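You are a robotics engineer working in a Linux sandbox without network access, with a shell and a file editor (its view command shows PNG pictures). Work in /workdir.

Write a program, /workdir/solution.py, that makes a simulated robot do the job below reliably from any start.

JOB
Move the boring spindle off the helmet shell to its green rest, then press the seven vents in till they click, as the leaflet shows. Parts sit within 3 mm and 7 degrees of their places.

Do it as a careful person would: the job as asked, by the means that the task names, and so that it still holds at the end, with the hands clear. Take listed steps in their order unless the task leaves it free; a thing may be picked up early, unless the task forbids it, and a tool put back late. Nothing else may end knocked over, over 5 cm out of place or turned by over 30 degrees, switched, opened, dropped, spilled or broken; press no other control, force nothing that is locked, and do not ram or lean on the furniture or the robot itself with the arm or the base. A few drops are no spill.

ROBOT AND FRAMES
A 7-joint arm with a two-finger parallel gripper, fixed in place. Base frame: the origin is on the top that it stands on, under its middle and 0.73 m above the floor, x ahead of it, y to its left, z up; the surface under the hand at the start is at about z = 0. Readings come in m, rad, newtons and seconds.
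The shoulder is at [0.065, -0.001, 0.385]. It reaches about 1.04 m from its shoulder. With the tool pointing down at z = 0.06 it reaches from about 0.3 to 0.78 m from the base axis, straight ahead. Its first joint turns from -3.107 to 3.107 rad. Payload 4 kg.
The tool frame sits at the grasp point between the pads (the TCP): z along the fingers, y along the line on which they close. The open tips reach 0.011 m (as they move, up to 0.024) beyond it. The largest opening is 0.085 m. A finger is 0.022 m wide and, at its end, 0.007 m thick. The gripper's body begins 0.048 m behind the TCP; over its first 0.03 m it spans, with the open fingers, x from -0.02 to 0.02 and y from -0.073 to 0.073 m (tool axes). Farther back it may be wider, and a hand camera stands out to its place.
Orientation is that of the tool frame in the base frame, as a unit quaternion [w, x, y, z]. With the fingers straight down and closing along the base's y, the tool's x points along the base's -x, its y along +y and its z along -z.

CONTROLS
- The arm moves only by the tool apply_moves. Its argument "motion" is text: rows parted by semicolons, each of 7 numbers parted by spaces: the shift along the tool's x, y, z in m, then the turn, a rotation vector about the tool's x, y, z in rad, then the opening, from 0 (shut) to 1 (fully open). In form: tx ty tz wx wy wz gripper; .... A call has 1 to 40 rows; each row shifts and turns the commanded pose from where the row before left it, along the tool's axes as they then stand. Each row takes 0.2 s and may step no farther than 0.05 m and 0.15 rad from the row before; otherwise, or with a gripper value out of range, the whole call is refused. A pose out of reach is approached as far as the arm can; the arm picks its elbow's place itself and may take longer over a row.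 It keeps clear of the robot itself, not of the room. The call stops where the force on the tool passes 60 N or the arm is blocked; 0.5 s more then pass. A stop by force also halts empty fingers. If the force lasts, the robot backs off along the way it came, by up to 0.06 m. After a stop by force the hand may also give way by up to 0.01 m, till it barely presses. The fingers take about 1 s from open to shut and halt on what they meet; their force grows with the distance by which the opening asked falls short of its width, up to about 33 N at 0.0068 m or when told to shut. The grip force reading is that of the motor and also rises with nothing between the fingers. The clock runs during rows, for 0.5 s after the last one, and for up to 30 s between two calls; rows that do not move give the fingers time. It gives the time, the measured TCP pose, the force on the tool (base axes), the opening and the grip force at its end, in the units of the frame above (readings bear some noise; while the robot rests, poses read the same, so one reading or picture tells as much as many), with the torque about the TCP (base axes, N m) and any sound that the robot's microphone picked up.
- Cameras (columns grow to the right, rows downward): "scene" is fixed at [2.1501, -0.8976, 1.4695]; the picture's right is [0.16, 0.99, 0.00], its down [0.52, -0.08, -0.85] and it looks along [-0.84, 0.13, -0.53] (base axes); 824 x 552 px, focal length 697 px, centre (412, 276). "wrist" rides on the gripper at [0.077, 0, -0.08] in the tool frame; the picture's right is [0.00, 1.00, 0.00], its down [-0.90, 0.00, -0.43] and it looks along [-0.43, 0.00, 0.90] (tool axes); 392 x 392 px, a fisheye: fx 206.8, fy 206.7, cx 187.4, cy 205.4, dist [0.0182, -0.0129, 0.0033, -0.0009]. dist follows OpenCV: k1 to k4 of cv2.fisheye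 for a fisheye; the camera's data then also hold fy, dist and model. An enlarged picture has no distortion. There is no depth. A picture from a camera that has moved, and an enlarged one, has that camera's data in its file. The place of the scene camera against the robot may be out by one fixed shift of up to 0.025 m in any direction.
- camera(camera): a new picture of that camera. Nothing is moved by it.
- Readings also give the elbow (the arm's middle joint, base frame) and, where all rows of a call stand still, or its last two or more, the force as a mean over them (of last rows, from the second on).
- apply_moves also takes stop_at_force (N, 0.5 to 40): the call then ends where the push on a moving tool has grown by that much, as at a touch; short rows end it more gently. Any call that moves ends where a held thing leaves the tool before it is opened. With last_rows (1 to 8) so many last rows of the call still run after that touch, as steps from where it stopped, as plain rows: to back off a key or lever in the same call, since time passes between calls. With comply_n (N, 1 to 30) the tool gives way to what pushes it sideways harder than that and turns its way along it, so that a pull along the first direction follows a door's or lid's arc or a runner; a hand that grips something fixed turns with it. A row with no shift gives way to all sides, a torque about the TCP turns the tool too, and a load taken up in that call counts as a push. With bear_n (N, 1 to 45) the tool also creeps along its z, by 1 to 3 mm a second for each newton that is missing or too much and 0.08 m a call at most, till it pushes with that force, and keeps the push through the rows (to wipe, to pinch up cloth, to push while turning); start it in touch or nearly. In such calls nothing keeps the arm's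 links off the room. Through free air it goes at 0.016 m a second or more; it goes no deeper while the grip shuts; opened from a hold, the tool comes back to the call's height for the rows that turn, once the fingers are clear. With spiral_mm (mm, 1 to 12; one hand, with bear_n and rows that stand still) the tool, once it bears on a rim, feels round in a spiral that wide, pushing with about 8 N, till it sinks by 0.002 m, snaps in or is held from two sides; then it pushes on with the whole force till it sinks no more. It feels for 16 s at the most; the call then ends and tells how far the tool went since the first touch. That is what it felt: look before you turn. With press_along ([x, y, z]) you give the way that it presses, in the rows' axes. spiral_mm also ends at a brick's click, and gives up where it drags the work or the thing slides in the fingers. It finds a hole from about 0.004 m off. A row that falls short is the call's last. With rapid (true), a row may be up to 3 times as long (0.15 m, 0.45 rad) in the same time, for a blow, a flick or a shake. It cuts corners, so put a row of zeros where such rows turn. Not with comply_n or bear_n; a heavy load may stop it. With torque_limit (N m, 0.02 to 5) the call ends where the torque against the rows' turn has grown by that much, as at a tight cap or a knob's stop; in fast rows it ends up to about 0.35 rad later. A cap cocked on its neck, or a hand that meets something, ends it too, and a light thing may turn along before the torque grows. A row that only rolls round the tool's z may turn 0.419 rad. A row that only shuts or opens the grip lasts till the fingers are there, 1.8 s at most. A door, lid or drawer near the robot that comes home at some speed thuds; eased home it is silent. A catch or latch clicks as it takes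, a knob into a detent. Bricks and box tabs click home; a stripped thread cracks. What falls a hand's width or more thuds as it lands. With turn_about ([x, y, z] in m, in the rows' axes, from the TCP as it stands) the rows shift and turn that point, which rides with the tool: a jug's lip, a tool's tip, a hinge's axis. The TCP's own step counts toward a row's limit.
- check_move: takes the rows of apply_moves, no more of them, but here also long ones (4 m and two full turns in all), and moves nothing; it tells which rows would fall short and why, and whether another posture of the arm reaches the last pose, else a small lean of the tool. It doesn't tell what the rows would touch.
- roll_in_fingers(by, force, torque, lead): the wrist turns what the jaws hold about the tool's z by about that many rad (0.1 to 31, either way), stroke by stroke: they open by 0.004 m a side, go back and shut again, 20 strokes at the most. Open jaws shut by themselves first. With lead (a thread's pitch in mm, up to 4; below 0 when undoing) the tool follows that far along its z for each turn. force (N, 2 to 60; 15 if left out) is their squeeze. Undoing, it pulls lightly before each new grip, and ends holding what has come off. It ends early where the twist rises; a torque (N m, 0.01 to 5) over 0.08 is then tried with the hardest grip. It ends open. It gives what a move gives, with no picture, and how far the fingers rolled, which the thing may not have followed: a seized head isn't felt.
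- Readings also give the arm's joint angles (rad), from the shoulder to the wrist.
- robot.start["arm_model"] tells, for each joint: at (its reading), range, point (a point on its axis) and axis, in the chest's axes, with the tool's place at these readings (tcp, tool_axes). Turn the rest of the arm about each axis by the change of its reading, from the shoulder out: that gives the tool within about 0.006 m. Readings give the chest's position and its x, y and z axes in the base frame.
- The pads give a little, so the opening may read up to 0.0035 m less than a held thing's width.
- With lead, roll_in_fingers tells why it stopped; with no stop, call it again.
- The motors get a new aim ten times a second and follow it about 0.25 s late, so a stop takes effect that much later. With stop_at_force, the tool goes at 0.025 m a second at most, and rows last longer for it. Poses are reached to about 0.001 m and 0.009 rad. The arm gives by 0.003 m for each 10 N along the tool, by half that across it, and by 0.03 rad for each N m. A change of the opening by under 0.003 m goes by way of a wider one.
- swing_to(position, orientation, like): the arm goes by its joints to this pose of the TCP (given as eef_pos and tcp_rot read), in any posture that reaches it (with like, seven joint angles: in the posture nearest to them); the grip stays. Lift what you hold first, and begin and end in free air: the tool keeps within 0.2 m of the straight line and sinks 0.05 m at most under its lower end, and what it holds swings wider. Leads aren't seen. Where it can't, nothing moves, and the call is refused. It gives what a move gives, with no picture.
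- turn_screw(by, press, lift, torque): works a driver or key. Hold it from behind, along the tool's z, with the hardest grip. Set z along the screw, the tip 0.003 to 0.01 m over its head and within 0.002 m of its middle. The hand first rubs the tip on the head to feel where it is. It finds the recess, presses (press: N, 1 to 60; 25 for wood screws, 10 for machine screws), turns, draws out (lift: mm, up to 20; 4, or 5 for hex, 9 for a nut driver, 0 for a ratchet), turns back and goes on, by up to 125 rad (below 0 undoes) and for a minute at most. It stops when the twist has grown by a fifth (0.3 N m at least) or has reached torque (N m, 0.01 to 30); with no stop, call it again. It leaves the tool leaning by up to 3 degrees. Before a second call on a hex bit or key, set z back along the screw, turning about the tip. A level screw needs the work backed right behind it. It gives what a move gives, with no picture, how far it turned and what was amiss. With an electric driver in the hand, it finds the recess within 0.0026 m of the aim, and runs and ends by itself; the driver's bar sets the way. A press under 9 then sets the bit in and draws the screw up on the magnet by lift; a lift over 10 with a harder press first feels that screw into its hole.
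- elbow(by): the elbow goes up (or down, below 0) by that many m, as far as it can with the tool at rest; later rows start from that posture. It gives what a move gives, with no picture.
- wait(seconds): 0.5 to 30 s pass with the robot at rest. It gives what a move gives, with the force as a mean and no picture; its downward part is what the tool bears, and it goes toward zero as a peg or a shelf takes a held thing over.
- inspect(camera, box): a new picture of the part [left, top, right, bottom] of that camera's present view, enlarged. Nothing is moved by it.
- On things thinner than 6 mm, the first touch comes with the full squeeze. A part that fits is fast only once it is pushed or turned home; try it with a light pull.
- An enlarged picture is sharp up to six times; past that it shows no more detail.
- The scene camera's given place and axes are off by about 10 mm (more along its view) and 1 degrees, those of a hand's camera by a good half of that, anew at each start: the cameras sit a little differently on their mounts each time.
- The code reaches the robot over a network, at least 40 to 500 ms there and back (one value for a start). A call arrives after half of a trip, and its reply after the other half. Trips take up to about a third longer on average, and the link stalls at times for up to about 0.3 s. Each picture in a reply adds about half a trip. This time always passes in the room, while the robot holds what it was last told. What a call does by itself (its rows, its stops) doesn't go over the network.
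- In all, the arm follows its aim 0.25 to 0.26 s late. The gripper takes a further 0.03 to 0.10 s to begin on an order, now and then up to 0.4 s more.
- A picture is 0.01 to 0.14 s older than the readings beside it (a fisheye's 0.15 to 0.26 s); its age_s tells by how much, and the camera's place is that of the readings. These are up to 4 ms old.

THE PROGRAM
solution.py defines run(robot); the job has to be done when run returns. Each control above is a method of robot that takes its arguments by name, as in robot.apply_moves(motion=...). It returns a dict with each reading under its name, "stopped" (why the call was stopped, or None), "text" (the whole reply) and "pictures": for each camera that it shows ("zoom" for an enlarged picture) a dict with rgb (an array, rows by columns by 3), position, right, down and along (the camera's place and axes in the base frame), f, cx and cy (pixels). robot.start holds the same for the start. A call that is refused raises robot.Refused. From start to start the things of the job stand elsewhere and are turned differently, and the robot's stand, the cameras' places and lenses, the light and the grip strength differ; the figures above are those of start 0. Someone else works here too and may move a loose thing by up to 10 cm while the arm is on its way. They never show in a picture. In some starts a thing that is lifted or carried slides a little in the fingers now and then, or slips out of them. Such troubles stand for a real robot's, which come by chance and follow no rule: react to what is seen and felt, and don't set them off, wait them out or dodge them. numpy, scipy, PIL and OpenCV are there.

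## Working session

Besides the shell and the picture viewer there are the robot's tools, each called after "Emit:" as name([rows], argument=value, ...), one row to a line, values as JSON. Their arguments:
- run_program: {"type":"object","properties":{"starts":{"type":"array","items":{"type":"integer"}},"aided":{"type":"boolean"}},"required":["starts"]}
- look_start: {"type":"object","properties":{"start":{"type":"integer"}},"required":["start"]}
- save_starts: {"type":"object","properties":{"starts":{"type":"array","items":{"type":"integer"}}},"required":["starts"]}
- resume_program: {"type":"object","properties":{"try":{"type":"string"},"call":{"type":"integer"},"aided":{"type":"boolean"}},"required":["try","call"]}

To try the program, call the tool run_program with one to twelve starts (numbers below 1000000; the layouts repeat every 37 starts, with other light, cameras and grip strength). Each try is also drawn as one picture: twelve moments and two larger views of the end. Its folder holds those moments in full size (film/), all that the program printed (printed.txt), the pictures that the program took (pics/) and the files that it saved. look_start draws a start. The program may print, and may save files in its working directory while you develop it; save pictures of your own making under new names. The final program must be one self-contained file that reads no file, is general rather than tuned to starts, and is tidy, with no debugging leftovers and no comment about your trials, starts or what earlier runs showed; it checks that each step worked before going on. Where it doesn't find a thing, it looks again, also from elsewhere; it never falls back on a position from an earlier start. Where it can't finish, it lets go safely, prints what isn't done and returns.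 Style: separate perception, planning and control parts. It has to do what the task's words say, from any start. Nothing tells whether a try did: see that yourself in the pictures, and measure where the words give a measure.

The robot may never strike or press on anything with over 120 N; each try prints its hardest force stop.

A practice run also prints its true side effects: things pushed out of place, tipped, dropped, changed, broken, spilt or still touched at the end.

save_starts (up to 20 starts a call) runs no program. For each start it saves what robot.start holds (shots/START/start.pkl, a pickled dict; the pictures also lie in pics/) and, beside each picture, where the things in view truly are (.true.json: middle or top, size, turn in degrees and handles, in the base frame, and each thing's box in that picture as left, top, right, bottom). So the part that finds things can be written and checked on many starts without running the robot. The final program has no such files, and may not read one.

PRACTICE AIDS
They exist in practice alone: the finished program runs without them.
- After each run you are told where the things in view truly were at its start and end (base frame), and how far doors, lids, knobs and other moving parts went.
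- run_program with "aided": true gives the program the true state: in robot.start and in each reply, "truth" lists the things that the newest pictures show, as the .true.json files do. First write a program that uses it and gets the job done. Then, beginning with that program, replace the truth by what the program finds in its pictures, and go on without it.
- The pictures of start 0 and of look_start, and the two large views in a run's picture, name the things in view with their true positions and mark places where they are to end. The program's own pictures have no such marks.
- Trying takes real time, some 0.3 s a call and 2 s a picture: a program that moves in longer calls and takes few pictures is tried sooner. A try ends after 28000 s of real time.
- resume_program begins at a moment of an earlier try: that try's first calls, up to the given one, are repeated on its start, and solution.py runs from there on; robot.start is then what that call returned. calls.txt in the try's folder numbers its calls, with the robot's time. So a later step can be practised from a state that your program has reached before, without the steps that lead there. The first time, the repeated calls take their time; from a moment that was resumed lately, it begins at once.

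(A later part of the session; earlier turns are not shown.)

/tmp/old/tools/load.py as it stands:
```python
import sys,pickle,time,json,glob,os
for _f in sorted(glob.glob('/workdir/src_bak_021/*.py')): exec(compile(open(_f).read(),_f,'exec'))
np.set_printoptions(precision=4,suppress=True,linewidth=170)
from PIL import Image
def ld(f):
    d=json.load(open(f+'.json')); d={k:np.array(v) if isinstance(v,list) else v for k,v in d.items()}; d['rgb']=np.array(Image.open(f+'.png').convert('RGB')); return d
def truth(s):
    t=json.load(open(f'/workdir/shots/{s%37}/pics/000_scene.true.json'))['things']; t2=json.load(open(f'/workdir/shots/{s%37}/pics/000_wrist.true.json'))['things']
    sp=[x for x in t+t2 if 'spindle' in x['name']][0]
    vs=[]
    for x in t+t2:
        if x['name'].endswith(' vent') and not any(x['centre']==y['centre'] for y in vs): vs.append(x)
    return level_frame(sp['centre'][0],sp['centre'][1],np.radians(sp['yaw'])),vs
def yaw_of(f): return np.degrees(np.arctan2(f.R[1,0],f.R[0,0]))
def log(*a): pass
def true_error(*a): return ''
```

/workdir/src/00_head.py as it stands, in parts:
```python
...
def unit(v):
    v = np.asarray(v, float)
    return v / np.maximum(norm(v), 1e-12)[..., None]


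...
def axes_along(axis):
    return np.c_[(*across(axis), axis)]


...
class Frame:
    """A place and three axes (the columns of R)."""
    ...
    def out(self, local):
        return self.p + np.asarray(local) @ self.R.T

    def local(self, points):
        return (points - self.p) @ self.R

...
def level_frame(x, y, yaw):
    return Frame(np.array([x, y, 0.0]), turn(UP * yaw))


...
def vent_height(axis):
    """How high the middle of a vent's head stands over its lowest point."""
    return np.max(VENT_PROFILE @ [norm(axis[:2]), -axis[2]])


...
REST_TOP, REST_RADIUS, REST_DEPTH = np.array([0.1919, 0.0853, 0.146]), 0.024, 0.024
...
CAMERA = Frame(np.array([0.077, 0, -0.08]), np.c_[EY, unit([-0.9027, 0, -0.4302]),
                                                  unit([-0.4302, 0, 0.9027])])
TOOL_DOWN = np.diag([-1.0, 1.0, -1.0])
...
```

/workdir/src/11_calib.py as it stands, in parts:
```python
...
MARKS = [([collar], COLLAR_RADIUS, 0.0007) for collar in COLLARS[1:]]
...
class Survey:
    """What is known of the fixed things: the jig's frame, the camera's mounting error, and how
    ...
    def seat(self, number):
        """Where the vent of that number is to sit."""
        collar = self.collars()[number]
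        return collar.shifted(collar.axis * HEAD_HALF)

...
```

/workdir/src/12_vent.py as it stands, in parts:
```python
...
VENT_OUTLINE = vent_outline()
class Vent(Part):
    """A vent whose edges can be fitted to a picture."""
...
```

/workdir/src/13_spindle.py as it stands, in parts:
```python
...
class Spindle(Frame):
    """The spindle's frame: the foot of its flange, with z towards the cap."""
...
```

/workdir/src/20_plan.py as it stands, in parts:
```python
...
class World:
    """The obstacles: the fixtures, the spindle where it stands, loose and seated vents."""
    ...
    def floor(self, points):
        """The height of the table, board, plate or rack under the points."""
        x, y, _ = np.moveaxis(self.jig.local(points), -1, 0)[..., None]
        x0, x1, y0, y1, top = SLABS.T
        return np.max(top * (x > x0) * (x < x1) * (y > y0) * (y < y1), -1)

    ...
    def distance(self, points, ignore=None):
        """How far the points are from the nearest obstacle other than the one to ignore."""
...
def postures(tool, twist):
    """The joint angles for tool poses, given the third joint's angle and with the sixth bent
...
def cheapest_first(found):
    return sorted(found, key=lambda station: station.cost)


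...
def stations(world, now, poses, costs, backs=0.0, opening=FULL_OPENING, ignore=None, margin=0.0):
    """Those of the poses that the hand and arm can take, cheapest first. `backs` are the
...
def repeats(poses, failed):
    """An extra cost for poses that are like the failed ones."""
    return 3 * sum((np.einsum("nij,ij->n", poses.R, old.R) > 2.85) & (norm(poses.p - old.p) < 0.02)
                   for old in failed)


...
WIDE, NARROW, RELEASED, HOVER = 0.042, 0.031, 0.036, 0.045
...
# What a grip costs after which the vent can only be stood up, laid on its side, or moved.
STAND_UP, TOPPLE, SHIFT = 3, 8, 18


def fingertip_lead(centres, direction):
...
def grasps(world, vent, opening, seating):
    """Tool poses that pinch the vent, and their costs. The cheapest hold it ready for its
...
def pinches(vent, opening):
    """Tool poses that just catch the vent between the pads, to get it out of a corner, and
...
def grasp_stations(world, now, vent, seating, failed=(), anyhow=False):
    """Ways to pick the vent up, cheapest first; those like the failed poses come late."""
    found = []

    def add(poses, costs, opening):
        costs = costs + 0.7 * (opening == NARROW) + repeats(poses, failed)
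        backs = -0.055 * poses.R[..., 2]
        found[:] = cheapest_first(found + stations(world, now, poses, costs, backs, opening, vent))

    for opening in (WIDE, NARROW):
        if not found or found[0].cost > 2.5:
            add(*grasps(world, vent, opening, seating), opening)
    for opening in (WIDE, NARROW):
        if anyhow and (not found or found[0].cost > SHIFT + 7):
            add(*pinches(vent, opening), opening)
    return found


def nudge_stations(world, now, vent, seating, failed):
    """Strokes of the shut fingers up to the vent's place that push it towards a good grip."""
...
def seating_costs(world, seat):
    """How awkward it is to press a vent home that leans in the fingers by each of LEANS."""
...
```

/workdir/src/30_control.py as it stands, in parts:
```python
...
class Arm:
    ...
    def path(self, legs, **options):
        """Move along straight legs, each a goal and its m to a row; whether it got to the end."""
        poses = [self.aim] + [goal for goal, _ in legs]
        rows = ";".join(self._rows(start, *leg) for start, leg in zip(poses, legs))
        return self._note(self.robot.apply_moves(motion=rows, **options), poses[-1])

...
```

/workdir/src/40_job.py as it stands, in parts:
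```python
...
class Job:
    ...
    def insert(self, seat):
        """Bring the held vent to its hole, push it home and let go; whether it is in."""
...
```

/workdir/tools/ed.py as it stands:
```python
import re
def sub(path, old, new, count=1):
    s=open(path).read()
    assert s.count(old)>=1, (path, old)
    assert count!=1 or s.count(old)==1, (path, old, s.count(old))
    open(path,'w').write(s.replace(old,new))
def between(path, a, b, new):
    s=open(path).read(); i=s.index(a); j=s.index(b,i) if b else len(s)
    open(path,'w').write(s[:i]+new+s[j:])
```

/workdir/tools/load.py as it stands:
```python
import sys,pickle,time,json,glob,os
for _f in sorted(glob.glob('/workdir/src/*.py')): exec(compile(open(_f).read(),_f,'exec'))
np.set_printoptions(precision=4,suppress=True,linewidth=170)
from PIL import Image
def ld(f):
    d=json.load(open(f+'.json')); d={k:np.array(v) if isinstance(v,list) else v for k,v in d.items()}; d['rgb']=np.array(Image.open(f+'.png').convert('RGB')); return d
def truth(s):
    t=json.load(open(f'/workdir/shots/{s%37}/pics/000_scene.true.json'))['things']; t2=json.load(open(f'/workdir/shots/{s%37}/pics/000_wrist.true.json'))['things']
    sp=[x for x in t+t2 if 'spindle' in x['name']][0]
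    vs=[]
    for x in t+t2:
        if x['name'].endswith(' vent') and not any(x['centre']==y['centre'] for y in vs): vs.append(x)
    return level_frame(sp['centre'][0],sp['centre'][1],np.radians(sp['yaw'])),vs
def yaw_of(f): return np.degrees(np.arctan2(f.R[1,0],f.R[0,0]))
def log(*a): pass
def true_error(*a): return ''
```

```bash
cd /workdir && cp -r src src_bak_037 && python - <<'EOF'
import sys; sys.path.insert(0,'tools')
from ed import *
p='src/20_plan.py'
sub(p,'''    """Ways to pick the vent up, cheapest first; those like the failed poses come late."""
    found = []

    def add(poses, costs, opening):
        costs = costs + 0.7 * (opening == NARROW) + repeats(poses, failed)
        backs = -0.055 * poses.R[..., 2]
        found[:] = cheapest_first(found + stations(world, now, poses, costs, backs, opening, vent))

    for opening in (WIDE, NARROW):
        if not found or found[0].cost > 2.5:
            add(*grasps(world, vent, opening, seating), opening)
    for opening in (WIDE, NARROW):
        if anyhow and (not found or found[0].cost > SHIFT + 7):
            add(*pinches(vent, opening), opening)
    return found
''','''    """Ways to pick the vent up, cheapest first; those like the failed poses come late. With
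    `anyhow`, mere pinches will do, and at last even those that may brush what is round it."""
    found = []

    def add(poses, costs, opening, brush=0.0):
        costs = costs + 0.7 * (opening == NARROW) + repeats(poses, failed) + 2000 * brush
        found[:] = cheapest_first(found + stations(world, now, poses, costs, -0.055 * poses.R[..., 2],
                                                   opening, vent, -brush))

    for opening in (WIDE, NARROW):
        if not found or found[0].cost > 2.5:
            add(*grasps(world, vent, opening, seating), opening)
    for brush, opening in product(BRUSH, (WIDE, NARROW)):
        if anyhow and (not found or found[0].cost > SHIFT + 7 + 2000 * brush):
            add(*pinches(vent, opening), opening, brush)
    return found
''')
sub(p,"STAND_UP, TOPPLE, SHIFT = 3, 8, 18\n","STAND_UP, TOPPLE, SHIFT = 3, 8, 18\nBRUSH = (0, 0.002, 0.004)\n")
EOF
cat > exp/cover.py <<'EOF'
exec(open('/workdir/tools/load.py').read())
seed=int(sys.argv[1]); N=int(sys.argv[2]); kind=sys.argv[3]
rng=np.random.default_rng(seed)
jigs=[(0.263,0.327,0),(0.488,-0.026,-45),(0.363,0.327,0),(0.453,0.01,-45),(0.414,0.277,0),(0.277,0.487,-90),(0.097,0.488,45),(0.413,0.327,0),(0.417,0.045,-45),(0.327,0.237,-90)]
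wts=np.array([4,8,8,8,3,1,1,2,2,1.]); wts/=wts.sum()
cache={}
def setup(k):
    if k not in cache:
        x,y,a=jigs[k]; jig=level_frame(x,y,np.radians(a))
        w=World(jig,Spindle(jig.out(REST_TOP),jig.R,1))
        sv=Survey(jig,np.zeros(6),np.zeros((len(MARKS),2)))
        cache[k]=(w,seating_costs(w,sv.seat(2)))
    return cache[k]
PTS=VENT_OUTLINE[0][::3]
def pts(v): return Frame(v.centre,axes_along(v.axis)).out(PTS)
for n in range(N):
    k=rng.choice(len(jigs),p=wts); w,seating=setup(k); jig=w.jig
    if kind=='gutter':
        a=rng.choice([0,np.pi])+rng.normal(0,0.15); t=rng.uniform(0,0.3)
        axis=np.array([np.cos(a)*np.cos(t),np.sin(a)*np.cos(t),np.sin(t)])
        c=np.array([rng.uniform(-0.36,-0.11),0.1655+rng.normal(0,0.0015),rng.choice([0.018,0.012])])
        if rng.random()<0.3:
            s=rng.choice([-1,1]); axis=s*unit([0,-0.8,0.6]); c=np.array([c[0],0.163,0.016])
        v=Vent(jig.out(c),jig.R@axis,'yellow',1)
    else:
        while True:
            u=rng.random(); a=rng.uniform(0,2*np.pi); t=0.45 if u<0.3 else 0.0 if u<0.6 else np.pi/2 if u<0.8 else -np.pi/2
            axis=np.array([np.cos(a)*np.cos(t),np.sin(a)*np.cos(t),np.sin(t)])
            c=jig.out([rng.uniform(-0.42,0.45),rng.uniform(-0.25,0.25),0]); c[2]=w.floor(c)+vent_height(axis)
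            v=Vent(c,axis,'yellow',1)
            P=pts(v); P=P[P[:,2]>w.floor(c)+0.005]
            d=w.distance(P).min()
            if -0.001<d<0.003 and (w.floor(pts(v)[np.argsort(pts(v)[:,2])[:3]])==w.floor(c)).all(): break
    w.loose=[v]
    now=postures(Frame(jig.out([0,-0.05,0.35]),TOOL_DOWN),np.array(0.0))[0]
    t0=time.time(); res=[]
    for B in ((0,),(0,0.002,0.004)):
        BRUSH=B
        f=grasp_stations(w,now,v,seating,anyhow=True); res.append(round(f[0].cost,1) if f else None)
        if f: break
    nud=None
    if not f:
        BRUSH=(0,); g=nudge_stations(w,now,v,seating,[]); nud=round(g[0].cost,1) if g else 'NONE'
    print(k,np.round(jig.local(v.centre),3),np.round(v.axis@jig.R,2),res,nud,round(time.time()-t0,1),flush=True)
EOF
(timeout 500 python exp/cover.py 1 80 gutter > exp/cov_g.txt &) ; timeout 500 python exp/cover.py 2 400 any > exp/cov_a.txt; cat exp/cov_g.txt; wc -l exp/cov_a.txt; grep None, exp/cov_a.txt
```

```text
2 [-0.282  0.166  0.012] [-0.96 -0.05  0.28] [None, np.float64(32.4)] None 10.6
2 [-0.225  0.164  0.012] [-0.97 -0.04  0.22] [np.float64(28.4)] None 5.7
1 [-0.309  0.165  0.018] [0.99 0.01 0.12] [np.float64(25.2)] None 5.4
1 [-0.179  0.163  0.016] [ 0.  -0.8  0.6] [np.float64(24.5)] None 2.9
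8 [-0.204  0.165  0.018] [ 1.   -0.02  0.03] [np.float64(24.7)] None 2.6
0 [-0.344  0.166  0.012] [-0.99  0.08  0.14] [None, np.float64(30.6)] None 10.3
1 [-0.232  0.166  0.018] [-0.98  0.14  0.15] [np.float64(25.6)] None 5.5
3 [-0.159  0.165  0.018] [1.   0.05 0.06] [np.float64(24.9)] None 3.2
6 [-0.291  0.166  0.012] [ 0.99 -0.    0.14] [None, np.float64(31.0)] None 13.2
5 [-0.2    0.163  0.016] [ 0.  -0.8  0.6] [np.float64(8.3)] None 0.3
2 [-0.354  0.167  0.012] [ 0.98 -0.12  0.18] [None, np.float64(32.3)] None 13.3
5 [-0.168  0.163  0.012] [ 1.   -0.07  0.07] [np.float64(30.0)] None 4.2
0 [-0.281  0.163  0.016] [ 0.  -0.8  0.6] [np.float64(24.5)] None 2.5
0 [-0.334  0.165  0.012] [ 0.99 -0.04  0.13] [None, np.float64(30.4)] None 12.0
3 [-0.202  0.167  0.018] [ 0.96 -0.09  0.26] [np.float64(26.9)] None 5.2
1 [-0.296  0.164  0.012] [ 0.97 -0.22  0.07] [np.float64(28.6)] None 4.5
3 [-0.255  0.166  0.012] [0.99 0.01 0.11] [None, np.float64(32.0)] None 13.3
5 [-0.248  0.163  0.016] [ 0.   0.8 -0.6] [np.float64(30.4)] None 4.1
1 [-0.117  0.165  0.018] [ 0.98 -0.07  0.17] [np.float64(26.5)] None 3.9
4 [-0.235  0.164  0.012] [-0.98  0.05  0.21] [np.float64(28.3)] None 4.5
1 [-0.286  0.165  0.018] [ 0.97 -0.01  0.23] [np.float64(25.7)] None 4.6
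1 [-0.148  0.164  0.012] [0.99 0.12 0.09] [np.float64(27.9)] None 4.7
1 [-0.204  0.167  0.012] [0.96 0.02 0.29] [None, np.float64(32.7)] None 12.1
1 [-0.113  0.166  0.018] [0.99 0.1  0.06] [np.float64(28.7)] None 4.6
3 [-0.356  0.163  0.018] [-0.99 -0.02  0.15] [np.float64(25.0)] None 4.4
1 [-0.134  0.166  0.012] [-0.99 -0.1   0.06] [None, np.float64(30.9)] None 12.6
9 [-0.158  0.166  0.018] [0.97 0.13 0.18] [np.float64(26.4)] None 2.9
4 [-0.241  0.163  0.016] [ 0.   0.8 -0.6] [np.float64(19.5)] None 0.3
2 [-0.145  0.163  0.016] [ 0.  -0.8  0.6] [np.float64(24.8)] None 3.1
4 [-0.225  0.165  0.018] [-0.94  0.18  0.28] [np.float64(26.0)] None 5.4
3 [-0.217  0.165  0.018] [-0.98  0.08  0.2 ] [np.float64(25.5)] None 5.7
1 [-0.291  0.163  0.016] [-0.   0.8 -0.6] [np.float64(19.7)] None 0.3
1 [-0.121  0.166  0.018] [0.99 0.08 0.13] [np.float64(27.0)] None 6.1
6 [-0.33   0.167  0.018] [-1.   -0.06  0.01] [np.float64(26.6)] None 6.2
1 [-0.336  0.168  0.012] [ 1.   -0.03  0.09] [None, np.float64(34.5)] None 23.0
0 [-0.321  0.163  0.016] [ 0.   0.8 -0.6] [np.float64(19.5)] None 0.4
1 [-0.281  0.165  0.018] [ 0.96 -0.13  0.26] [np.float64(25.9)] None 5.7
0 [-0.276  0.166  0.018] [ 0.96 -0.15  0.22] [np.float64(25.7)] None 5.8
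2 [-0.128  0.163  0.016] [ 0.   0.8 -0.6] [np.float64(21.0)] None 0.3
2 [-0.206  0.166  0.012] [0.97 0.13 0.19] [None, np.float64(32.3)] None 14.9
7 [-0.319  0.166  0.018] [-0.98 -0.07  0.21] [np.float64(26.4)] None 5.5
3 [-0.171  0.163  0.016] [-0.   0.8 -0.6] [np.float64(19.6)] None 0.4
3 [-0.216  0.165  0.012] [0.96 0.26 0.13] [None, np.float64(31.1)] None 17.6
0 [-0.297  0.166  0.018] [-0.98  0.04  0.19] [np.float64(26.4)] None 6.4
3 [-0.307  0.165  0.012] [ 1.   -0.09  0.02] [None, np.float64(30.5)] None 18.0
0 [-0.348  0.163  0.016] [ 0.   0.8 -0.6] [np.float64(19.5)] None 0.4
3 [-0.289  0.163  0.016] [ 0.  -0.8  0.6] [np.float64(24.6)] None 3.5
4 [-0.311  0.168  0.012] [0.98 0.09 0.19] [None, np.float64(34.7)] None 21.9
2 [-0.165  0.166  0.018] [0.99 0.09 0.06] [np.float64(26.3)] None 3.8
2 [-0.266  0.163  0.018] [-0.99  0.08  0.15] [np.float64(24.8)] None 2.3
0 [-0.157  0.166  0.012] [-0.97  0.05  0.25] [None, np.float64(32.4)] None 14.3
1 [-0.265  0.163  0.016] [-0.   0.8 -0.6] [np.float64(19.7)] None 0.3
3 [-0.119  0.165  0.012] [0.99 0.11 0.04] [np.float64(29.3)] None 4.4
8 [-0.311  0.166  0.012] [-0.95 -0.07  0.29] [None, np.float64(32.5)] None 14.7
1 [-0.2    0.165  0.012] [0.98 0.15 0.14] [None, np.float64(30.8)] None 13.8
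1 [-0.292  0.165  0.018] [-0.99 -0.1   0.14] [np.float64(25.4)] None 4.8
3 [-0.306  0.163  0.012] [-0.98 -0.03  0.21] [np.float64(28.3)] None 4.5
2 [-0.207  0.163  0.016] [ 0.   0.8 -0.6] [np.float64(19.6)] None 0.2
9 [-0.19   0.167  0.012] [ 0.98 -0.18  0.01] [None, np.float64(32.1)] None 14.4
3 [-0.262  0.163  0.016] [-0.   0.8 -0.6] [np.float64(19.7)] None 0.3
2 [-0.199  0.163  0.016] [ 0.  -0.8  0.6] [np.float64(5.8)] None 0.3
0 [-0.217  0.166  0.018] [ 0.99 -0.03  0.17] [np.float64(26.3)] None 5.0
3 [-0.305  0.167  0.018] [-0.96  0.1   0.25] [np.float64(27.0)] None 4.8
1 [-0.222  0.163  0.016] [ 0.  -0.8  0.6] [np.float64(24.6)] None 2.8
3 [-0.119  0.166  0.012] [ 1.   -0.03  0.09] [None, np.float64(31.3)] None 12.4
4 [-0.159  0.166  0.018] [-0.95 -0.23  0.22] [np.float64(27.1)] None 5.5
7 [-0.336  0.165  0.012] [-0.96 -0.02  0.27] [None, np.float64(30.9)] None 16.4
2 [-0.288  0.163  0.016] [ 0.   0.8 -0.6] [np.float64(19.5)] None 0.4
1 [-0.308  0.167  0.012] [-0.9  -0.36  0.26] [None, np.float64(33.3)] None 20.9
8 [-0.191  0.163  0.016] [-0.   0.8 -0.6] [np.float64(19.5)] None 0.3
4 [-0.296  0.163  0.016] [ 0.   0.8 -0.6] [np.float64(19.5)] None 0.3
2 [-0.187  0.166  0.018] [-0.98 -0.17  0.1 ] [np.float64(26.8)] None 4.4
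3 [-0.142  0.165  0.018] [-0.96 -0.25  0.14] [np.float64(25.9)] None 3.7
3 [-0.257  0.163  0.018] [ 0.98 -0.16  0.15] [np.float64(25.2)] None 3.3
3 [-0.124  0.163  0.012] [1.   0.01 0.1 ] [np.float64(28.7)] None 4.2
74 exp/cov_a.txt
1 [-0.306  0.157  0.007] [ 0. -0. -1.] [None, np.float64(34.6)] None 23.4
0 [0.196 0.134 0.016] [ 0.  0. -1.] [None, np.float64(33.1)] None 22.3
8 [0.2   0.135 0.016] [ 0. -0. -1.] [None, np.float64(31.6)] None 16.3
0 [0.141 0.046 0.032] [ 0.99 -0.13  0.  ] [None, np.float64(37.5)] None 19.6
1 [-0.2   -0.056  0.016] [-0.  0. -1.] [None, np.float64(34.6)] None 23.1
6 [-0.263 -0.087  0.016] [-0. -0. -1.] [None, np.float64(33.9)] None 28.9
0 [-0.37  -0.158  0.007] [-0. -0. -1.] [None, None] 10.0 87.9
3 [ 0.399 -0.045  0.007] [-0.  0. -1.] [None, np.float64(34.3)] None 24.2
2 [0.138 0.044 0.032] [ 0.79 -0.61  0.  ] [None, None] 9.6 47.6
3 [0.234 0.138 0.016] [-0.  0. -1.] [None, np.float64(34.8)] None 28.4
```

```bash
cd /workdir && cat > exp/sp_all.py <<'EOF'
exec(open('/workdir/tools/load.py').read())
import re
def tool_of(p):
    R=p.given.R@CAMERA.R.T
    return Frame(p.given.p-R@CAMERA.p,R)
items=[]
for d in sorted(glob.glob('runs/*_start*')):
    if not os.path.exists(d+'/log.txt') or int(d[5:8])<14: continue
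    L=open(d+'/log.txt').read().splitlines()
    cal=[l for l in L if l.startswith('calibrated')]
    sp=[l for l in L if l.startswith('spindle in hand')]
    if not cal or not sp: continue
    print(d,len(sp),[ (l.split()[3], re.findall(r'\[([^\]]*)\]',l)[0].split()[2][:5], re.findall(r'\[([^\]]*)\]',l)[1].split()[0][:4]) for l in sp][:7])
EOF
python exp/sp_all.py | cut -c1-220; cat tools/slips.py; python tools/slips.py 14 | cut -c1-200 | tail -80
```

```text
runs/016_start2 12 [('0.57', '112.8', '-1.7'), ('0.66', '112.8', '-2.2'), ('0.66', '113.2', '-2.2'), ('0.67', '112.7', '-2.3'), ('0.77', '111.5', '-5.3'), ('0.77', '111.4', '-5.3'), ('0.77', '111.5', '-5.3')]
runs/016_start27 4 [('0.58', '105.8', '7.16'), ('0.77', '111.5', '6.57'), ('0.77', '111.7', '6.73'), ('0.78', '111.2', '7.18')]
runs/018_start10 5 [('0.62', '111.2', '-0.3'), ('0.71', '111.2', '-0.6'), ('0.7', '113.8', '-0.6'), ('0.72', '113.4', '-0.5'), ('0.72', '113.5', '-0.7')]
runs/018_start2 4 [('0.56', '111.3', '1.16'), ('0.68', '111.5', '0.16'), ('0.69', '111.6', '0.21'), ('0.71', '111.4', '0.14')]
runs/018_start27 4 [('0.63', '112.5', '-1.0'), ('0.77', '112.2', '-0.7'), ('0.76', '112.3', '-0.6'), ('0.76', '112.3', '-0.8')]
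runs/018_start28 4 [('0.58', '112.1', '-0.9'), ('0.68', '111.9', '-1.1'), ('0.66', '112.1', '-1.1'), ('0.67', '112.2', '-1.1')]
runs/018_start3 4 [('0.61', '111.5', '-0.6'), ('0.66', '111.2', '-0.8'), ('0.68', '111.3', '-0.8'), ('0.71', '111.2', '-1.0')]
runs/018_start5 4 [('0.62', '110.6', '0.19'), ('0.71', '110.6', '-0.1'), ('0.71', '110.9', '0.13'), ('0.71', '111.1', '-0.3')]
runs/019_start11 4 [('0.56', '109.3', '0.60'), ('0.66', '109.4', '0.11'), ('0.67', '109.5', '0.30'), ('0.7', '109.4', '0.02')]
runs/019_start12 4 [('0.56', '112.6', '0.22'), ('0.73', '113.1', '0.09'), ('0.73', '113.0', '-0.0'), ('0.71', '113.0', '0.05')]
runs/019_start13 4 [('0.59', '111.6', '0.22'), ('0.72', '111.8', '-0.3'), ('0.71', '111.9', '0.09'), ('0.74', '111.7', '-0.5')]
runs/019_start16 4 [('0.64', '112.1', '-0.3'), ('0.77', '111.6', '-0.5'), ('0.76', '111.9', '-0.1'), ('0.77', '111.7', '-0.5')]
runs/019_start17 4 [('0.66', '112.0', '-0.5'), ('0.79', '112.1', '-0.4'), ('0.76', '112.2', '-0.8'), ('0.75', '111.9', '-0.7')]
runs/019_start18 4 [('0.65', '112.7', '-0.4'), ('0.78', '112.8', '-0.6'), ('0.78', '112.6', '-0.4'), ('0.76', '112.6', '-1.0')]
runs/019_start20 4 [('0.62', '112.0', '-1.0'), ('0.72', '112.0', '-1.0'), ('0.7', '112.0', '-1.2'), ('0.77', '112.2', '-0.9')]
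runs/019_start22 4 [('0.6', '112.1', '-0.5'), ('0.7', '112.5', '-0.8'), ('0.7', '112.3', '-0.8'), ('0.74', '112.3', '-0.9')]
runs/019_start24 4 [('0.58', '112.5', '0.62'), ('0.68', '112.5', '-0.0'), ('0.68', '112.5', '0.14'), ('0.69', '112.5', '-0.1')]
runs/019_start4 4 [('0.61', '114.2', '0.82'), ('0.71', '114.7', '-0.0'), ('0.74', '114.6', '0.22'), ('0.73', '114.3', '0.33')]
runs/019_start6 4 [('0.54', '112.6', '0.35'), ('0.66', '118.8', '-0.9'), ('0.68', '119.1', '-1.1'), ('0.65', '119.0', '-1.2')]
runs/019_start7 4 [('0.63', '111.3', '-0.4'), ('0.72', '110.8', '-0.4'), ('0.73', '111.2', '-0.4'), ('0.74', '111.0', '-0.4')]
runs/020_start20 5 [('0.61', '111.6', '-0.7'), ('0.71', '111.6', '-1.0'), ('0.75', '116.6', '-0.8'), ('0.73', '116.9', '-0.8'), ('0.76', '116.5', '-0.9')]
runs/020_start25 4 [('0.58', '112.3', '0.32'), ('0.73', '112.8', '-0.3'), ('0.73', '112.5', '-0.2'), ('0.74', '112.5', '-0.5')]
runs/020_start26 5 [('0.63', '112.1', '0.33'), ('0.71', '28.68', '73.2'), ('0.77', '28.25', '73.4'), ('0.76', '28.31', '73.5'), ('0.77', '28.93', '73.3')]
runs/020_start29 4 [('0.6', '111.5', '0.00'), ('0.72', '112.1', '-0.5'), ('0.7', '111.8', '-0.0'), ('0.71', '112.0', '-0.4')]
runs/020_start30 4 [('0.63', '110.8', '-0.5'), ('0.68', '111.0', '-0.8'), ('0.7', '110.9', '-0.6'), ('0.71', '111.2', '-0.9')]
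runs/020_start31 4 [('0.55', '113.1', '0.32'), ('0.65', '115.9', '0.65'), ('0.66', '116.4', '0.46'), ('0.72', '116.0', '0.94')]
runs/020_start32 4 [('0.68', '111.1', '-0.6'), ('0.78', '111.1', '-0.7'), ('0.77', '111.3', '-0.6'), ('0.79', '111.3', '-0.9')]
runs/020_start33 4 [('0.65', '112.0', '-0.2'), ('0.8', '111.7', '-0.2'), ('0.78', '111.8', '-0.2'), ('0.77', '111.7', '-0.4')]
runs/020_start34 4 [('0.56', '112.0', '0.56'), ('0.69', '112.1', '-0.3'), ('0.69', '112.0', '-0.1'), ('0.68', '112.0', '-0.1')]
runs/020_start35 4 [('0.67', '112.5', '0.73'), ('0.73', '112.3', '0.22'), ('0.72', '112.4', '0.20'), ('0.73', '112.3', '0.82')]
runs/020_start36 4 [('0.6', '113.5', '-1.1'), ('0.75', '113.6', '-0.9'), ('0.75', '113.7', '-1.0'), ('0.75', '113.4', '-1.1')]
runs/020_start6 4 [('0.55', '112.5', '0.52'), ('0.67', '112.2', '-0.2'), ('0.67', '112.1', '0.09'), ('0.67', '112.3', '-0.2')]
runs/021_start37 4 [('0.61', '112.5', '-0.9'), ('0.72', '112.8', '-0.9'), ('0.71', '112.9', '-1.0'), ('0.72', '112.7', '-1.0')]
runs/021_start38 4 [('0.63', '112.1', '0.28'), ('0.74', '112.3', '-0.2'), ('0.73', '112.4', '0.03'), ('0.72', '112.3', '-0.2')]
runs/021_start39 4 [('0.64', '112.0', '-0.0'), ('0.72', '112.0', '-0.2'), ('0.72', '112.1', '0.05'), ('0.73', '111.8', '-0.4')]
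runs/021_start40 5 [('0.47', '123.9', '29.2'), ('0.74', '141.0', '-0.8'), ('0.73', '144.1', '-1.2'), ('0.72', '144.1', '-1.2'), ('0.76', '143.9', '-1.1')]
runs/021_start41 4 [('0.64', '113.8', '-0.5'), ('0.76', '113.8', '-0.5'), ('0.77', '113.9', '-0.4'), ('0.76', '113.7', '-0.6')]
runs/021_start42 4 [('0.59', '112.5', '-0.1'), ('0.7', '111.5', '-0.5'), ('0.67', '111.4', '-0.0'), ('0.71', '111.6', '-0.7')]
runs/021_start43 4 [('0.69', '111.3', '-0.6'), ('0.77', '110.9', '-0.4'), ('0.74', '111.1', '-0.3'), ('0.74', '110.8', '-0.4')]
runs/021_start44 4 [('0.56', '112.6', '-0.9'), ('0.71', '112.6', '-0.4'), ('0.71', '112.3', '-0.1'), ('0.74', '112.5', '-0.5')]
runs/021_start45 4 [('0.59', '111.7', '-0.8'), ('0.74', '111.8', '-1.0'), ('0.73', '112.0', '-0.7'), ('0.76', '112.3', '-0.9')]
runs/021_start46 4 [('0.62', '112.9', '-0.5'), ('0.76', '112.4', '-0.5'), ('0.75', '112.7', '-0.6'), ('0.78', '112.5', '-0.8')]
runs/021_start47 4 [('0.66', '111.1', '-0.0'), ('0.65', '111.4', '0.06'), ('0.66', '110.9', '0.24'), ('0.64', '111.4', '-0.1')]
runs/021_start63 4 [('0.56', '111.1', '-0.5'), ('0.69', '111.9', '-0.1'), ('0.71', '111.7', '-0.4'), ('0.69', '111.4', '-0.4')]
runs/023_start51 4 [('0.55', '112.9', '-0.6'), ('0.69', '112.8', '-0.7'), ('0.69', '112.8', '-0.9'), ('0.71', '112.8', '-1.5')]
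runs/023_start60 4 [('0.58', '110.8', '0.19'), ('0.71', '110.9', '-0.1'), ('0.71', '110.7', '-0.3'), ('0.71', '110.9', '-0.3')]
runs/023_start61 6 [('0.53', '118.2', '27.7'), ('0.7', '8.618', '89.2'), ('0.72', '6.973', '89.5'), ('0.73', '8.799', '89.5'), ('0.71', '8.717', '89.4'), ('0.68', '8.226', '89.3')]
runs/023_start62 4 [('0.59', '111.4', '0.19'), ('0.74', '112.1', '-0.3'), ('0.72', '112.0', '-0.3'), ('0.73', '111.7', '-0.7')]
runs/023_start64 4 [('0.57', '110.8', '0.59'), ('0.67', '110.8', '0.33'), ('0.66', '110.6', '0.21'), ('0.68', '111.1', '0.29')]
runs/023_start65 4 [('0.63', '113.0', '-0.6'), ('0.71', '112.9', '-0.7'), ('0.72', '112.7', '-0.7'), ('0.74', '112.5', '-0.7')]
runs/023_start66 5 [('0.48', '129.9', '-0.7'), ('0.59', '128.2', '0.85'), ('0.73', '127.7', '-0.2'), ('0.69', '127.2', '-0.2'), ('0.73', '128.0', '0.57')]
runs/023_start67 4 [('0.59', '111.8', '-0.5'), ('0.73', '112.1', '-0.7'), ('0.71', '112.1', '0.04'), ('0.71', '112.1', '-1.0')]
runs/023_start68 4 [('0.69', '111.8', '-0.7'), ('0.78', '111.6', '-0.4'), ('0.75', '111.5', '-0.5'), ('0.76', '111.8', '-0.4')]
runs/023_start69 4 [('0.57', '112.6', '0.12'), ('0.7', '112.3', '0.01'), ('0.71', '112.3', '0.12'), ('0.7', '112.2', '0.00')]
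runs/023_start70 4 [('0.64', '110.9', '-0.7'), ('0.7', '115.0', '-1.0'), ('0.7', '115.0', '-1.2'), ('0.72', '115.0', '-1.4')]
runs/023_start71 4 [('0.62', '111.5', '-0.8'), ('0.74', '111.6', '-0.8'), ('0.74', '111.7', '-0.8'), ('0.76', '111.3', '-1.3')]
runs/025_start72 4 [('0.65', '111.3', '0.73'), ('0.72', '111.1', '0.82'), ('0.69', '111.2', '0.82'), ('0.66', '111.4', '0.43')]
runs/025_start73 4 [('0.56', '112.1', '0.67'), ('0.67', '112.4', '0.09'), ('0.68', '112.6', '0.39'), ('0.7', '112.3', '-0.1')]
runs/025_start74 4 [('0.61', '111.9', '-0.5'), ('0.68', '111.6', '-0.5'), ('0.68', '111.4', '-0.7'), ('0.72', '111.3', '-0.7')]
runs/025_start75 4 [('0.61', '113.5', '-0.8'), ('0.77', '113.5', '-0.5'), ('0.75', '113.4', '-0.7'), ('0.76', '113.4', '-0.8')]
runs/025_start76 4 [('0.65', '111.4', '-0.3'), ('0.76', '111.3', '0.12'), ('0.75', '111.2', '0.42'), ('0.74', '111.4', '-0.2')]
runs/025_start77 4 [('0.6', '113.4', '-0.8'), ('0.68', '113.5', '-1.1'), ('0.66', '113.6', '-1.0'), ('0.7', '113.4', '-0.9')]
runs/025_start78 4 [('0.66', '110.6', '0.65'), ('0.72', '110.9', '-0.0'), ('0.71', '110.6', '0.11'), ('0.74', '110.4', '0.83')]
runs/025_start79 4 [('0.56', '112.1', '0.28'), ('0.7', '112.2', '-0.0'), ('0.69', '112.4', '0.02'), ('0.69', '112.3', '-0.2')]
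runs/025_start80 4 [('0.61', '111.3', '0.31'), ('0.73', '111.4', '-0.0'), ('0.7', '111.1', '-0.0'), ('0.71', '111.1', '-0.1')]
runs/025_start81 4 [('0.58', '113.7', '-0.5'), ('0.76', '119.0', '-0.8'), ('0.77', '119.2', '-0.8'), ('0.77', '119.1', '-0.9')]
runs/025_start82 4 [('0.68', '111.7', '-0.6'), ('0.76', '111.7', '-0.4'), ('0.76', '111.9', '-0.5'), ('0.75', '111.6', '-0.6')]
runs/025_start83 4 [('0.62', '110.9', '0.23'), ('0.72', '111.3', '-0.3'), ('0.72', '111.1', '0.07'), ('0.73', '111.4', '-0.4')]
runs/026_start84 4 [('0.62', '112.2', '0.24'), ('0.74', '112.0', '0.09'), ('0.73', '111.9', '0.15'), ('0.72', '111.8', '0.96')]
runs/026_start85 4 [('0.67', '112.8', '0.18'), ('0.72', '112.6', '-0.5'), ('0.73', '112.7', '-0.7'), ('0.74', '112.4', '-0.9')]
runs/026_start86 4 [('0.59', '113.2', '0.19'), ('0.72', '113.8', '-0.4'), ('0.69', '113.5', '-0.2'), ('0.68', '113.9', '-0.8')]
runs/026_start87 4 [('0.53', '113.2', '0.73'), ('0.65', '112.4', '0.45'), ('0.66', '112.1', '0.52'), ('0.7', '112.3', '-0.1')]
runs/026_start88 4 [('0.65', '118.1', '1.83'), ('0.71', '117.7', '-0.5'), ('0.68', '118.0', '-0.5'), ('0.73', '117.7', '-1.1')]
runs/026_start89 4 [('0.66', '112.6', '-0.3'), ('0.77', '112.9', '-0.4'), ('0.77', '112.6', '-0.5'), ('0.77', '112.9', '-0.6')]
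runs/026_start90 4 [('0.67', '110.9', '-0.4'), ('0.79', '110.6', '-0.4'), ('0.77', '110.6', '-0.3'), ('0.76', '110.8', '-0.4')]
runs/026_start91 4 [('0.65', '111.6', '0.04'), ('0.72', '111.7', '0.05'), ('0.69', '111.6', '0.14'), ('0.7', '111.7', '0.06')]
runs/026_start92 4 [('0.54', '114.0', '0.70'), ('0.66', '114.2', '0.21'), ('0.64', '113.8', '0.03'), ('0.7', '113.8', '-0.0')]
runs/026_start93 4 [('0.68', '109.8', '-20.'), ('0.76', '109.5', '-20.'), ('0.73', '109.7', '-20.'), ('0.73', '109.6', '-20.')]
runs/026_start94 4 [('0.56', '113.2', '-1.0'), ('0.67', '112.9', '-0.3'), ('0.67', '113.3', '-1.1'), ('0.73', '112.8', '-0.9')]
runs/026_start95 4 [('0.64', '112.4', '-0.5'), ('0.77', '112.8', '-0.6'), ('0.75', '112.5', '-0.4'), ('0.76', '112.6', '-0.9')]
runs/027_start87 4 [('0.55', '113.1', '0.90'), ('0.69', '112.7', '-0.5'), ('0.67', '112.2', '0.49'), ('0.69', '112.3', '-0.6')]
runs/027_start91 4 [('0.66', '111.6', '0.07'), ('0.72', '111.3', '-0.0'), ('0.7', '111.4', '0.07'), ('0.71', '111.5', '-0.1')]
runs/028_start87 4 [('0.5', '111.7', '0.12'), ('0.67', '112.3', '0.35'), ('0.66', '112.5', '0.26'), ('0.68', '111.8', '0.01')]
runs/028_start91 4 [('0.67', '111.8', '-0.6'), ('0.72', '111.2', '-0.3'), ('0.71', '111.4', '-0.0'), ('0.7', '111.7', '-0.2')]
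runs/037_start109 4 [('0.59', '113.9', '-1.1'), ('0.75', '113.8', '-0.8'), ('0.73', '113.9', '-0.9'), ('0.7', '113.8', '-0.9')]
exec(open('/workdir/tools/load.py').read())
import re
out=[]; nruns=0; picks=0
arr=lambda s: np.array(s.replace(',',' ').split(),float)
for d in sorted(glob.glob('runs/0[0-9][0-9]_start*')):
    n=int(d[5:8])
    if not os.path.exists(d+'/log.txt') or not int(sys.argv[1])<=n<=int(sys.argv[2] if len(sys.argv)>2 else 999) or n in (27,28): continue
    L=open(d+'/log.txt').read().splitlines(); last=None
    cal=[l for l in L if l.startswith('calibrated')]
    if not cal: continue
    nruns+=1
    p=arr(re.search(r'\[(.*?)\]',cal[-1])[1]); jig=level_frame(p[0],p[1],np.radians(float(cal[-1].split(']')[1].split()[0])))
    here=None; held=None; known=[]; wants=[]; seats=jig.out([c.centre for c in COLLARS])
    for l in L:
        m=re.match(r'   move \[(.*?)\] miss \[(.*?)\].* q \[(.*?)\] t ([\d.]+)(.*)',l)
        if m:
            tool=tool_at(arr(m[3])); goal=arr(m[1]); tool.p=goal+arr(m[2])/1000
            if 'left the tool' in m[5] and held is not None and last:
                v=held.out_of(tool).within(jig)
                wants.append(dict(run=d[5:],t=float(m[4]),at=v.centre,axis=v.axis,roll=abs(tool.R[2,1]),down=-tool.R[2,2],col=last,end=None,held=held.centre)); out.append(wants[-1])
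            here=tool
        if l.startswith('pick spindle'): last=None
        m=re.match(r'in hand [\d.]+ \[(.*?)\] \[(.*?)\]',l)
        if m: held=Part(arr(m[1]),arr(m[2]))
        if l.startswith('SEAT') or l.startswith('DROP'): picks+=1
        m=re.match(r'pick (white|yellow|blue|red) \[(.*?)\] \[(.*?)\] cost ([\d.]+) held \[(.*?)\] \[(.*?)\]',l)
        if m: last=m[1]; held=Part(arr(m[5]),arr(m[6])); known.append((last,arr(m[2])))
        m=re.match(r'put down \[(.*?)\]',l)
        if m: known.append((last,arr(m[1])))
        m=re.match(r'  saw (\w+) ([\d.]+) \[(.*?)\] \[(.*?)\]',l)
        if m and float(m[2])>0.5:
            c=arr(m[3])
            if all(k!=m[1] or norm((c-x)[:2])>0.015 for k,x in known) and norm(seats-c).min()>0.025:
                for w in wants:
                    if w['end'] is None and w['col']==m[1]: w.update(end=jig.local(c),endz=arr(m[4])[2]); break
            known.append((m[1],c))
np.set_printoptions(precision=2,suppress=True)
rows=[]
for o in out: o['d']=9 if o['end'] is None else norm((o['end']-o['at'])[:2])
for o in sorted(out,key=lambda o:o['d']): print(o['run'].ljust(13),'%4.0f'%o['t'],'at',o['at'],'axis z %.1f'%o['axis'][2],'roll %.2f'%o['roll'],'down %.2f'%o['down'],(o['held']*1000).round(),'->', 'LOST?' if o['end'] is None else (o['end'][:2],round(o['endz'],1),'d %.2f'%o['d']))
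print(len(out),'slips',nruns,'runs',picks,'seated')
026_start86    367 at [ 0.06 -0.17  0.08] axis z 0.4 roll 0.62 down 0.71 [-4.  1. 19.] -> (array([ 0.07, -0.18]), np.float64(1.0), 'd 0.01')
033_start76   1214 at [ 0.32 -0.15  0.06] axis z -0.6 roll 0.17 down 0.97 [-6.  1. 23.] -> (array([ 0.31, -0.14]), np.float64(-1.0), 'd 0.01')
021_start43    534 at [-0.32  0.08  0.05] axis z 1.0 roll 0.01 down 0.82 [-8.  0. 20.] -> (array([-0.31,  0.08]), np.float64(1.0), 'd 0.02')
026_start95    214 at [ 0.12 -0.14  0.07] axis z 1.0 roll 0.26 down 0.81 [-4.  0. 19.] -> (array([ 0.11, -0.12]), np.float64(1.0), 'd 0.02')
019_start6     416 at [ 0.32 -0.11  0.07] axis z -0.3 roll 0.68 down 0.72 [-6.  1. 23.] -> (array([ 0.33, -0.08]), np.float64(-1.0), 'd 0.03')
025_start73    848 at [ 0.16 -0.08  0.09] axis z -0.2 roll 0.81 down 0.57 [-6. -0. 23.] -> (array([ 0.14, -0.06]), np.float64(-1.0), 'd 0.03')
023_start61    616 at [-0.32  0.12  0.05] axis z 1.0 roll 0.00 down 0.57 [ 1.  0. 18.] -> (array([-0.32,  0.14]), np.float64(-0.0), 'd 0.03')
020_start25    273 at [-0.16  0.07  0.15] axis z 0.9 roll 0.05 down 0.79 [ 8. -0. 21.] -> (array([-0.19,  0.08]), np.float64(0.3), 'd 0.03')
019_start6     706 at [-0.21  0.06  0.08] axis z 0.5 roll 0.51 down 0.86 [ 1. -0. 17.] -> (array([-0.18,  0.05]), np.float64(0.5), 'd 0.03')
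026_start92    382 at [ 0.21 -0.18  0.06] axis z 0.7 roll 0.61 down 0.74 [-4.  1. 19.] -> (array([ 0.22, -0.14]), np.float64(-0.0), 'd 0.04')
020_start29    200 at [ 0.32 -0.17  0.04] axis z 1.0 roll 0.01 down 0.94 [ 8.  0. 20.] -> (array([ 0.33, -0.21]), np.float64(-0.0), 'd 0.04')
017_start10    199 at [ 0.2  -0.05  0.1 ] axis z 0.5 roll 0.02 down 0.91 [ 7.  0. 20.] -> (array([ 0.22, -0.01]), np.float64(-1.0), 'd 0.05')
020_start32    277 at [-0.12 -0.19  0.14] axis z 1.0 roll 0.01 down 0.82 [ 7. -1. 21.] -> (array([-0.17, -0.18]), np.float64(0.0), 'd 0.05')
033_start76   1901 at [ 0.35 -0.22  0.05] axis z -0.4 roll 0.31 down 0.95 [-6.  1. 22.] -> (array([ 0.31, -0.19]), np.float64(0.4), 'd 0.05')
016_start2     605 at [ 0.17 -0.26  0.07] axis z 1.0 roll 0.00 down 0.94 [-8.  0. 20.] -> (array([ 0.12, -0.27]), np.float64(-1.0), 'd 0.06')
020_start35    358 at [-0.21 -0.01  0.08] axis z 1.0 roll 0.27 down 0.90 [ 7.  0. 20.] -> (array([-0.18, -0.06]), np.float64(0.0), 'd 0.06')
020_start25    242 at [-0.11  0.06  0.17] axis z 0.9 roll 0.39 down 0.92 [10.  0. 18.] -> (array([-0.17,  0.07]), np.float64(1.0), 'd 0.06')
018_start27    523 at [ 0.18 -0.21  0.04] axis z 0.0 roll 0.01 down 0.82 [-7.  0. 24.] -> (array([ 0.19, -0.15]), np.float64(0.5), 'd 0.06')
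020_start6     620 at [-0.24  0.09  0.12] axis z 1.0 roll 0.09 down 0.88 [-8. -1. 20.] -> (array([-0.3 ,  0.08]), np.float64(1.0), 'd 0.06')
026_start92    614 at [-0.27 -0.07  0.07] axis z 0.8 roll 0.44 down 0.87 [-7.  0. 20.] -> (array([-0.32, -0.11]), np.float64(1.0), 'd 0.06')
020_start34    139 at [-0.27  0.08  0.07] axis z 1.0 roll 0.07 down 0.96 [-8.  0. 19.] -> (array([-0.27,  0.01]), np.float64(1.0), 'd 0.06')
018_start10    384 at [0.16 0.27 0.06] axis z -0.9 roll 0.43 down 0.67 [-9. -1. 23.] -> (array([0.09, 0.3 ]), np.float64(0.5), 'd 0.07')
033_start81    890 at [ 0.33 -0.21  0.05] axis z 0.6 roll 0.09 down 0.97 [-7.  0. 20.] -> (array([ 0.4 , -0.21]), np.float64(1.0), 'd 0.07')
033_start86    417 at [ 0.36 -0.23  0.05] axis z 1.0 roll 0.00 down 0.57 [ 1. -0. 19.] -> (array([ 0.3 , -0.18]), np.float64(0.0), 'd 0.08')
025_start73   1111 at [ 0.08 -0.03  0.33] axis z 0.9 roll 0.26 down 0.96 [ 7. -0. 20.] -> (array([ 0.12, -0.09]), np.float64(-1.0), 'd 0.08')
018_start27    162 at [-0.12  0.08  0.15] axis z 1.0 roll 0.13 down 0.99 [-1.  0. 19.] -> (array([-0.18,  0.03]), np.float64(-0.0), 'd 0.08')
025_start73    192 at [-0.13  0.16  0.13] axis z 1.0 roll 0.18 down 0.98 [-1. -1. 19.] -> (array([-0.22,  0.16]), np.float64(-0.6), 'd 0.09')
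020_start34    307 at [ 0.17 -0.07  0.15] axis z 0.9 roll 0.19 down 0.87 [-0.  0. 18.] -> (array([ 0.25, -0.02]), np.float64(-0.1), 'd 0.09')
018_start27    281 at [-0.08  0.15  0.14] axis z 1.0 roll 0.04 down 1.00 [-1. -0. 20.] -> (array([-0.18,  0.15]), np.float64(1.0), 'd 0.10')
020_start6     656 at [-0.13  0.14  0.17] axis z 0.9 roll 0.26 down 0.88 [-8. -0. 20.] -> (array([-0.2 ,  0.05]), np.float64(0.5), 'd 0.10')
018_start2     292 at [ 0.14 -0.01  0.19] axis z 0.8 roll 0.06 down 0.81 [-0.  0. 19.] -> (array([ 0.25, -0.06]), np.float64(0.5), 'd 0.11')
019_start6     265 at [0.01 0.11 0.19] axis z 1.0 roll 0.07 down 0.86 [ 8.  1. 23.] -> (array([0.11, 0.17]), np.float64(1.0), 'd 0.11')
025_start75    466 at [ 0.19 -0.09  0.1 ] axis z 0.9 roll 0.25 down 0.93 [ 8.  1. 20.] -> (array([ 0.15, -0.21]), np.float64(-1.0), 'd 0.12')
026_start95    542 at [-0.09 -0.21  0.05] axis z 1.0 roll 0.20 down 0.93 [ 7.  0. 23.] -> (array([-0.19, -0.28]), np.float64(0.0), 'd 0.12')
021_start63    181 at [ 0.2  -0.1   0.13] axis z 1.0 roll 0.10 down 0.98 [-7.  0. 20.] -> (array([0.26, 0.02]), np.float64(0.0), 'd 0.13')
019_start17    170 at [0.25 0.   0.2 ] axis z 1.0 roll 0.09 down 0.91 [ 7.  0. 22.] -> (array([0.35, 0.1 ]), np.float64(-0.0), 'd 0.14')
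016_start27    237 at [ 0.2  -0.31  0.09] axis z 0.3 roll 0.72 down 0.68 [ 1.  0. 20.] -> (array([ 0.26, -0.18]), np.float64(0.5), 'd 0.15')
026_start93    444 at [ 0.14 -0.08  0.19] axis z 0.9 roll 0.33 down 0.94 [ 7.  0. 20.] -> (array([ 0.14, -0.23]), np.float64(-1.0), 'd 0.15')
026_start85    470 at [0.03 0.03 0.23] axis z 0.9 roll 0.25 down 0.96 [ 7. -0. 23.] -> (array([ 0.15, -0.1 ]), np.float64(0.0), 'd 0.17')
023_start70    405 at [-0.06 -0.23  0.04] axis z -0.9 roll 0.32 down 0.48 [-6. -1. 24.] -> (array([ 0.21, -0.24]), np.float64(0.0), 'd 0.26')
018_start27    659 at [-0.02  0.04  0.28] axis z 0.8 roll 0.50 down 0.74 [-8.  0. 20.] -> (array([0.29, 0.11]), np.float64(-0.0), 'd 0.32')
018_start27    564 at [ 0.15 -0.14  0.07] axis z -0.1 roll 0.45 down 0.79 [-6. -0. 25.] -> (array([-0.29,  0.09]), np.float64(1.0), 'd 0.50')
033_start81    310 at [ 0.15 -0.17  0.06] axis z 0.6 roll 0.14 down 0.97 [-7. -0. 19.] -> (array([-0.32,  0.13]), np.float64(1.0), 'd 0.55')
018_start27    485 at [-0.3   0.11  0.05] axis z 0.0 roll 0.03 down 1.00 [-2. -3. 18.] -> (array([ 0.2 , -0.27]), np.float64(-1.0), 'd 0.63')
016_start2     646 at [ 0.18 -0.29  0.15] axis z 0.0 roll 0.29 down 0.81 [-7.  0. 24.] -> LOST?
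016_start27    276 at [ 0.18 -0.24  0.08] axis z 0.8 roll 0.01 down 0.92 [ 0. -0. 22.] -> LOST?
020_start25    147 at [-0.19  0.08  0.06] axis z 1.0 roll 0.16 down 0.99 [-0. -0. 22.] -> LOST?
020_start26    976 at [-0.23  0.1   0.04] axis z 1.0 roll 0.00 down 0.97 [-8.  0. 20.] -> LOST?
020_start30    178 at [-0.06 -0.03  0.22] axis z 1.0 roll 0.08 down 0.83 [ 9.  1. 22.] -> LOST?
021_start43    560 at [-0.24  0.08  0.11] axis z 1.0 roll 0.10 down 0.87 [-7. -1. 18.] -> LOST?
023_start71    139 at [-0.28 -0.03  0.05] axis z 1.0 roll 0.00 down 0.97 [-8.  0. 20.] -> LOST?
033_start76    653 at [ 0.29 -0.14  0.06] axis z -0.4 roll 0.60 down 0.80 [-6.  0. 24.] -> LOST?
033_start81    389 at [ 0.35 -0.22  0.05] axis z 0.0 roll 0.01 down 0.97 [-2.  4. 16.] -> LOST?
033_start81    429 at [ 0.32 -0.18  0.06] axis z 1.0 roll 0.03 down 0.80 [-3.  0. 19.] -> LOST?
033_start86    315 at [ 0.3  -0.23  0.05] axis z -0.1 roll 0.06 down 0.87 [-6.  1. 24.] -> LOST?
033_start86    862 at [ 0.36 -0.23  0.1 ] axis z 0.9 roll 0.87 down 0.44 [-2.  5. 21.] -> LOST?
033_start86   1559 at [ 0.15 -0.13  0.07] axis z 0.5 roll 0.11 down 0.95 [-8.  0. 21.] -> LOST?
033_start86   1623 at [ 0.32 -0.13  0.09] axis z -0.6 roll 0.09 down 0.99 [-5.  1. 23.] -> LOST?
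58 slips 95 runs 715 seated
```

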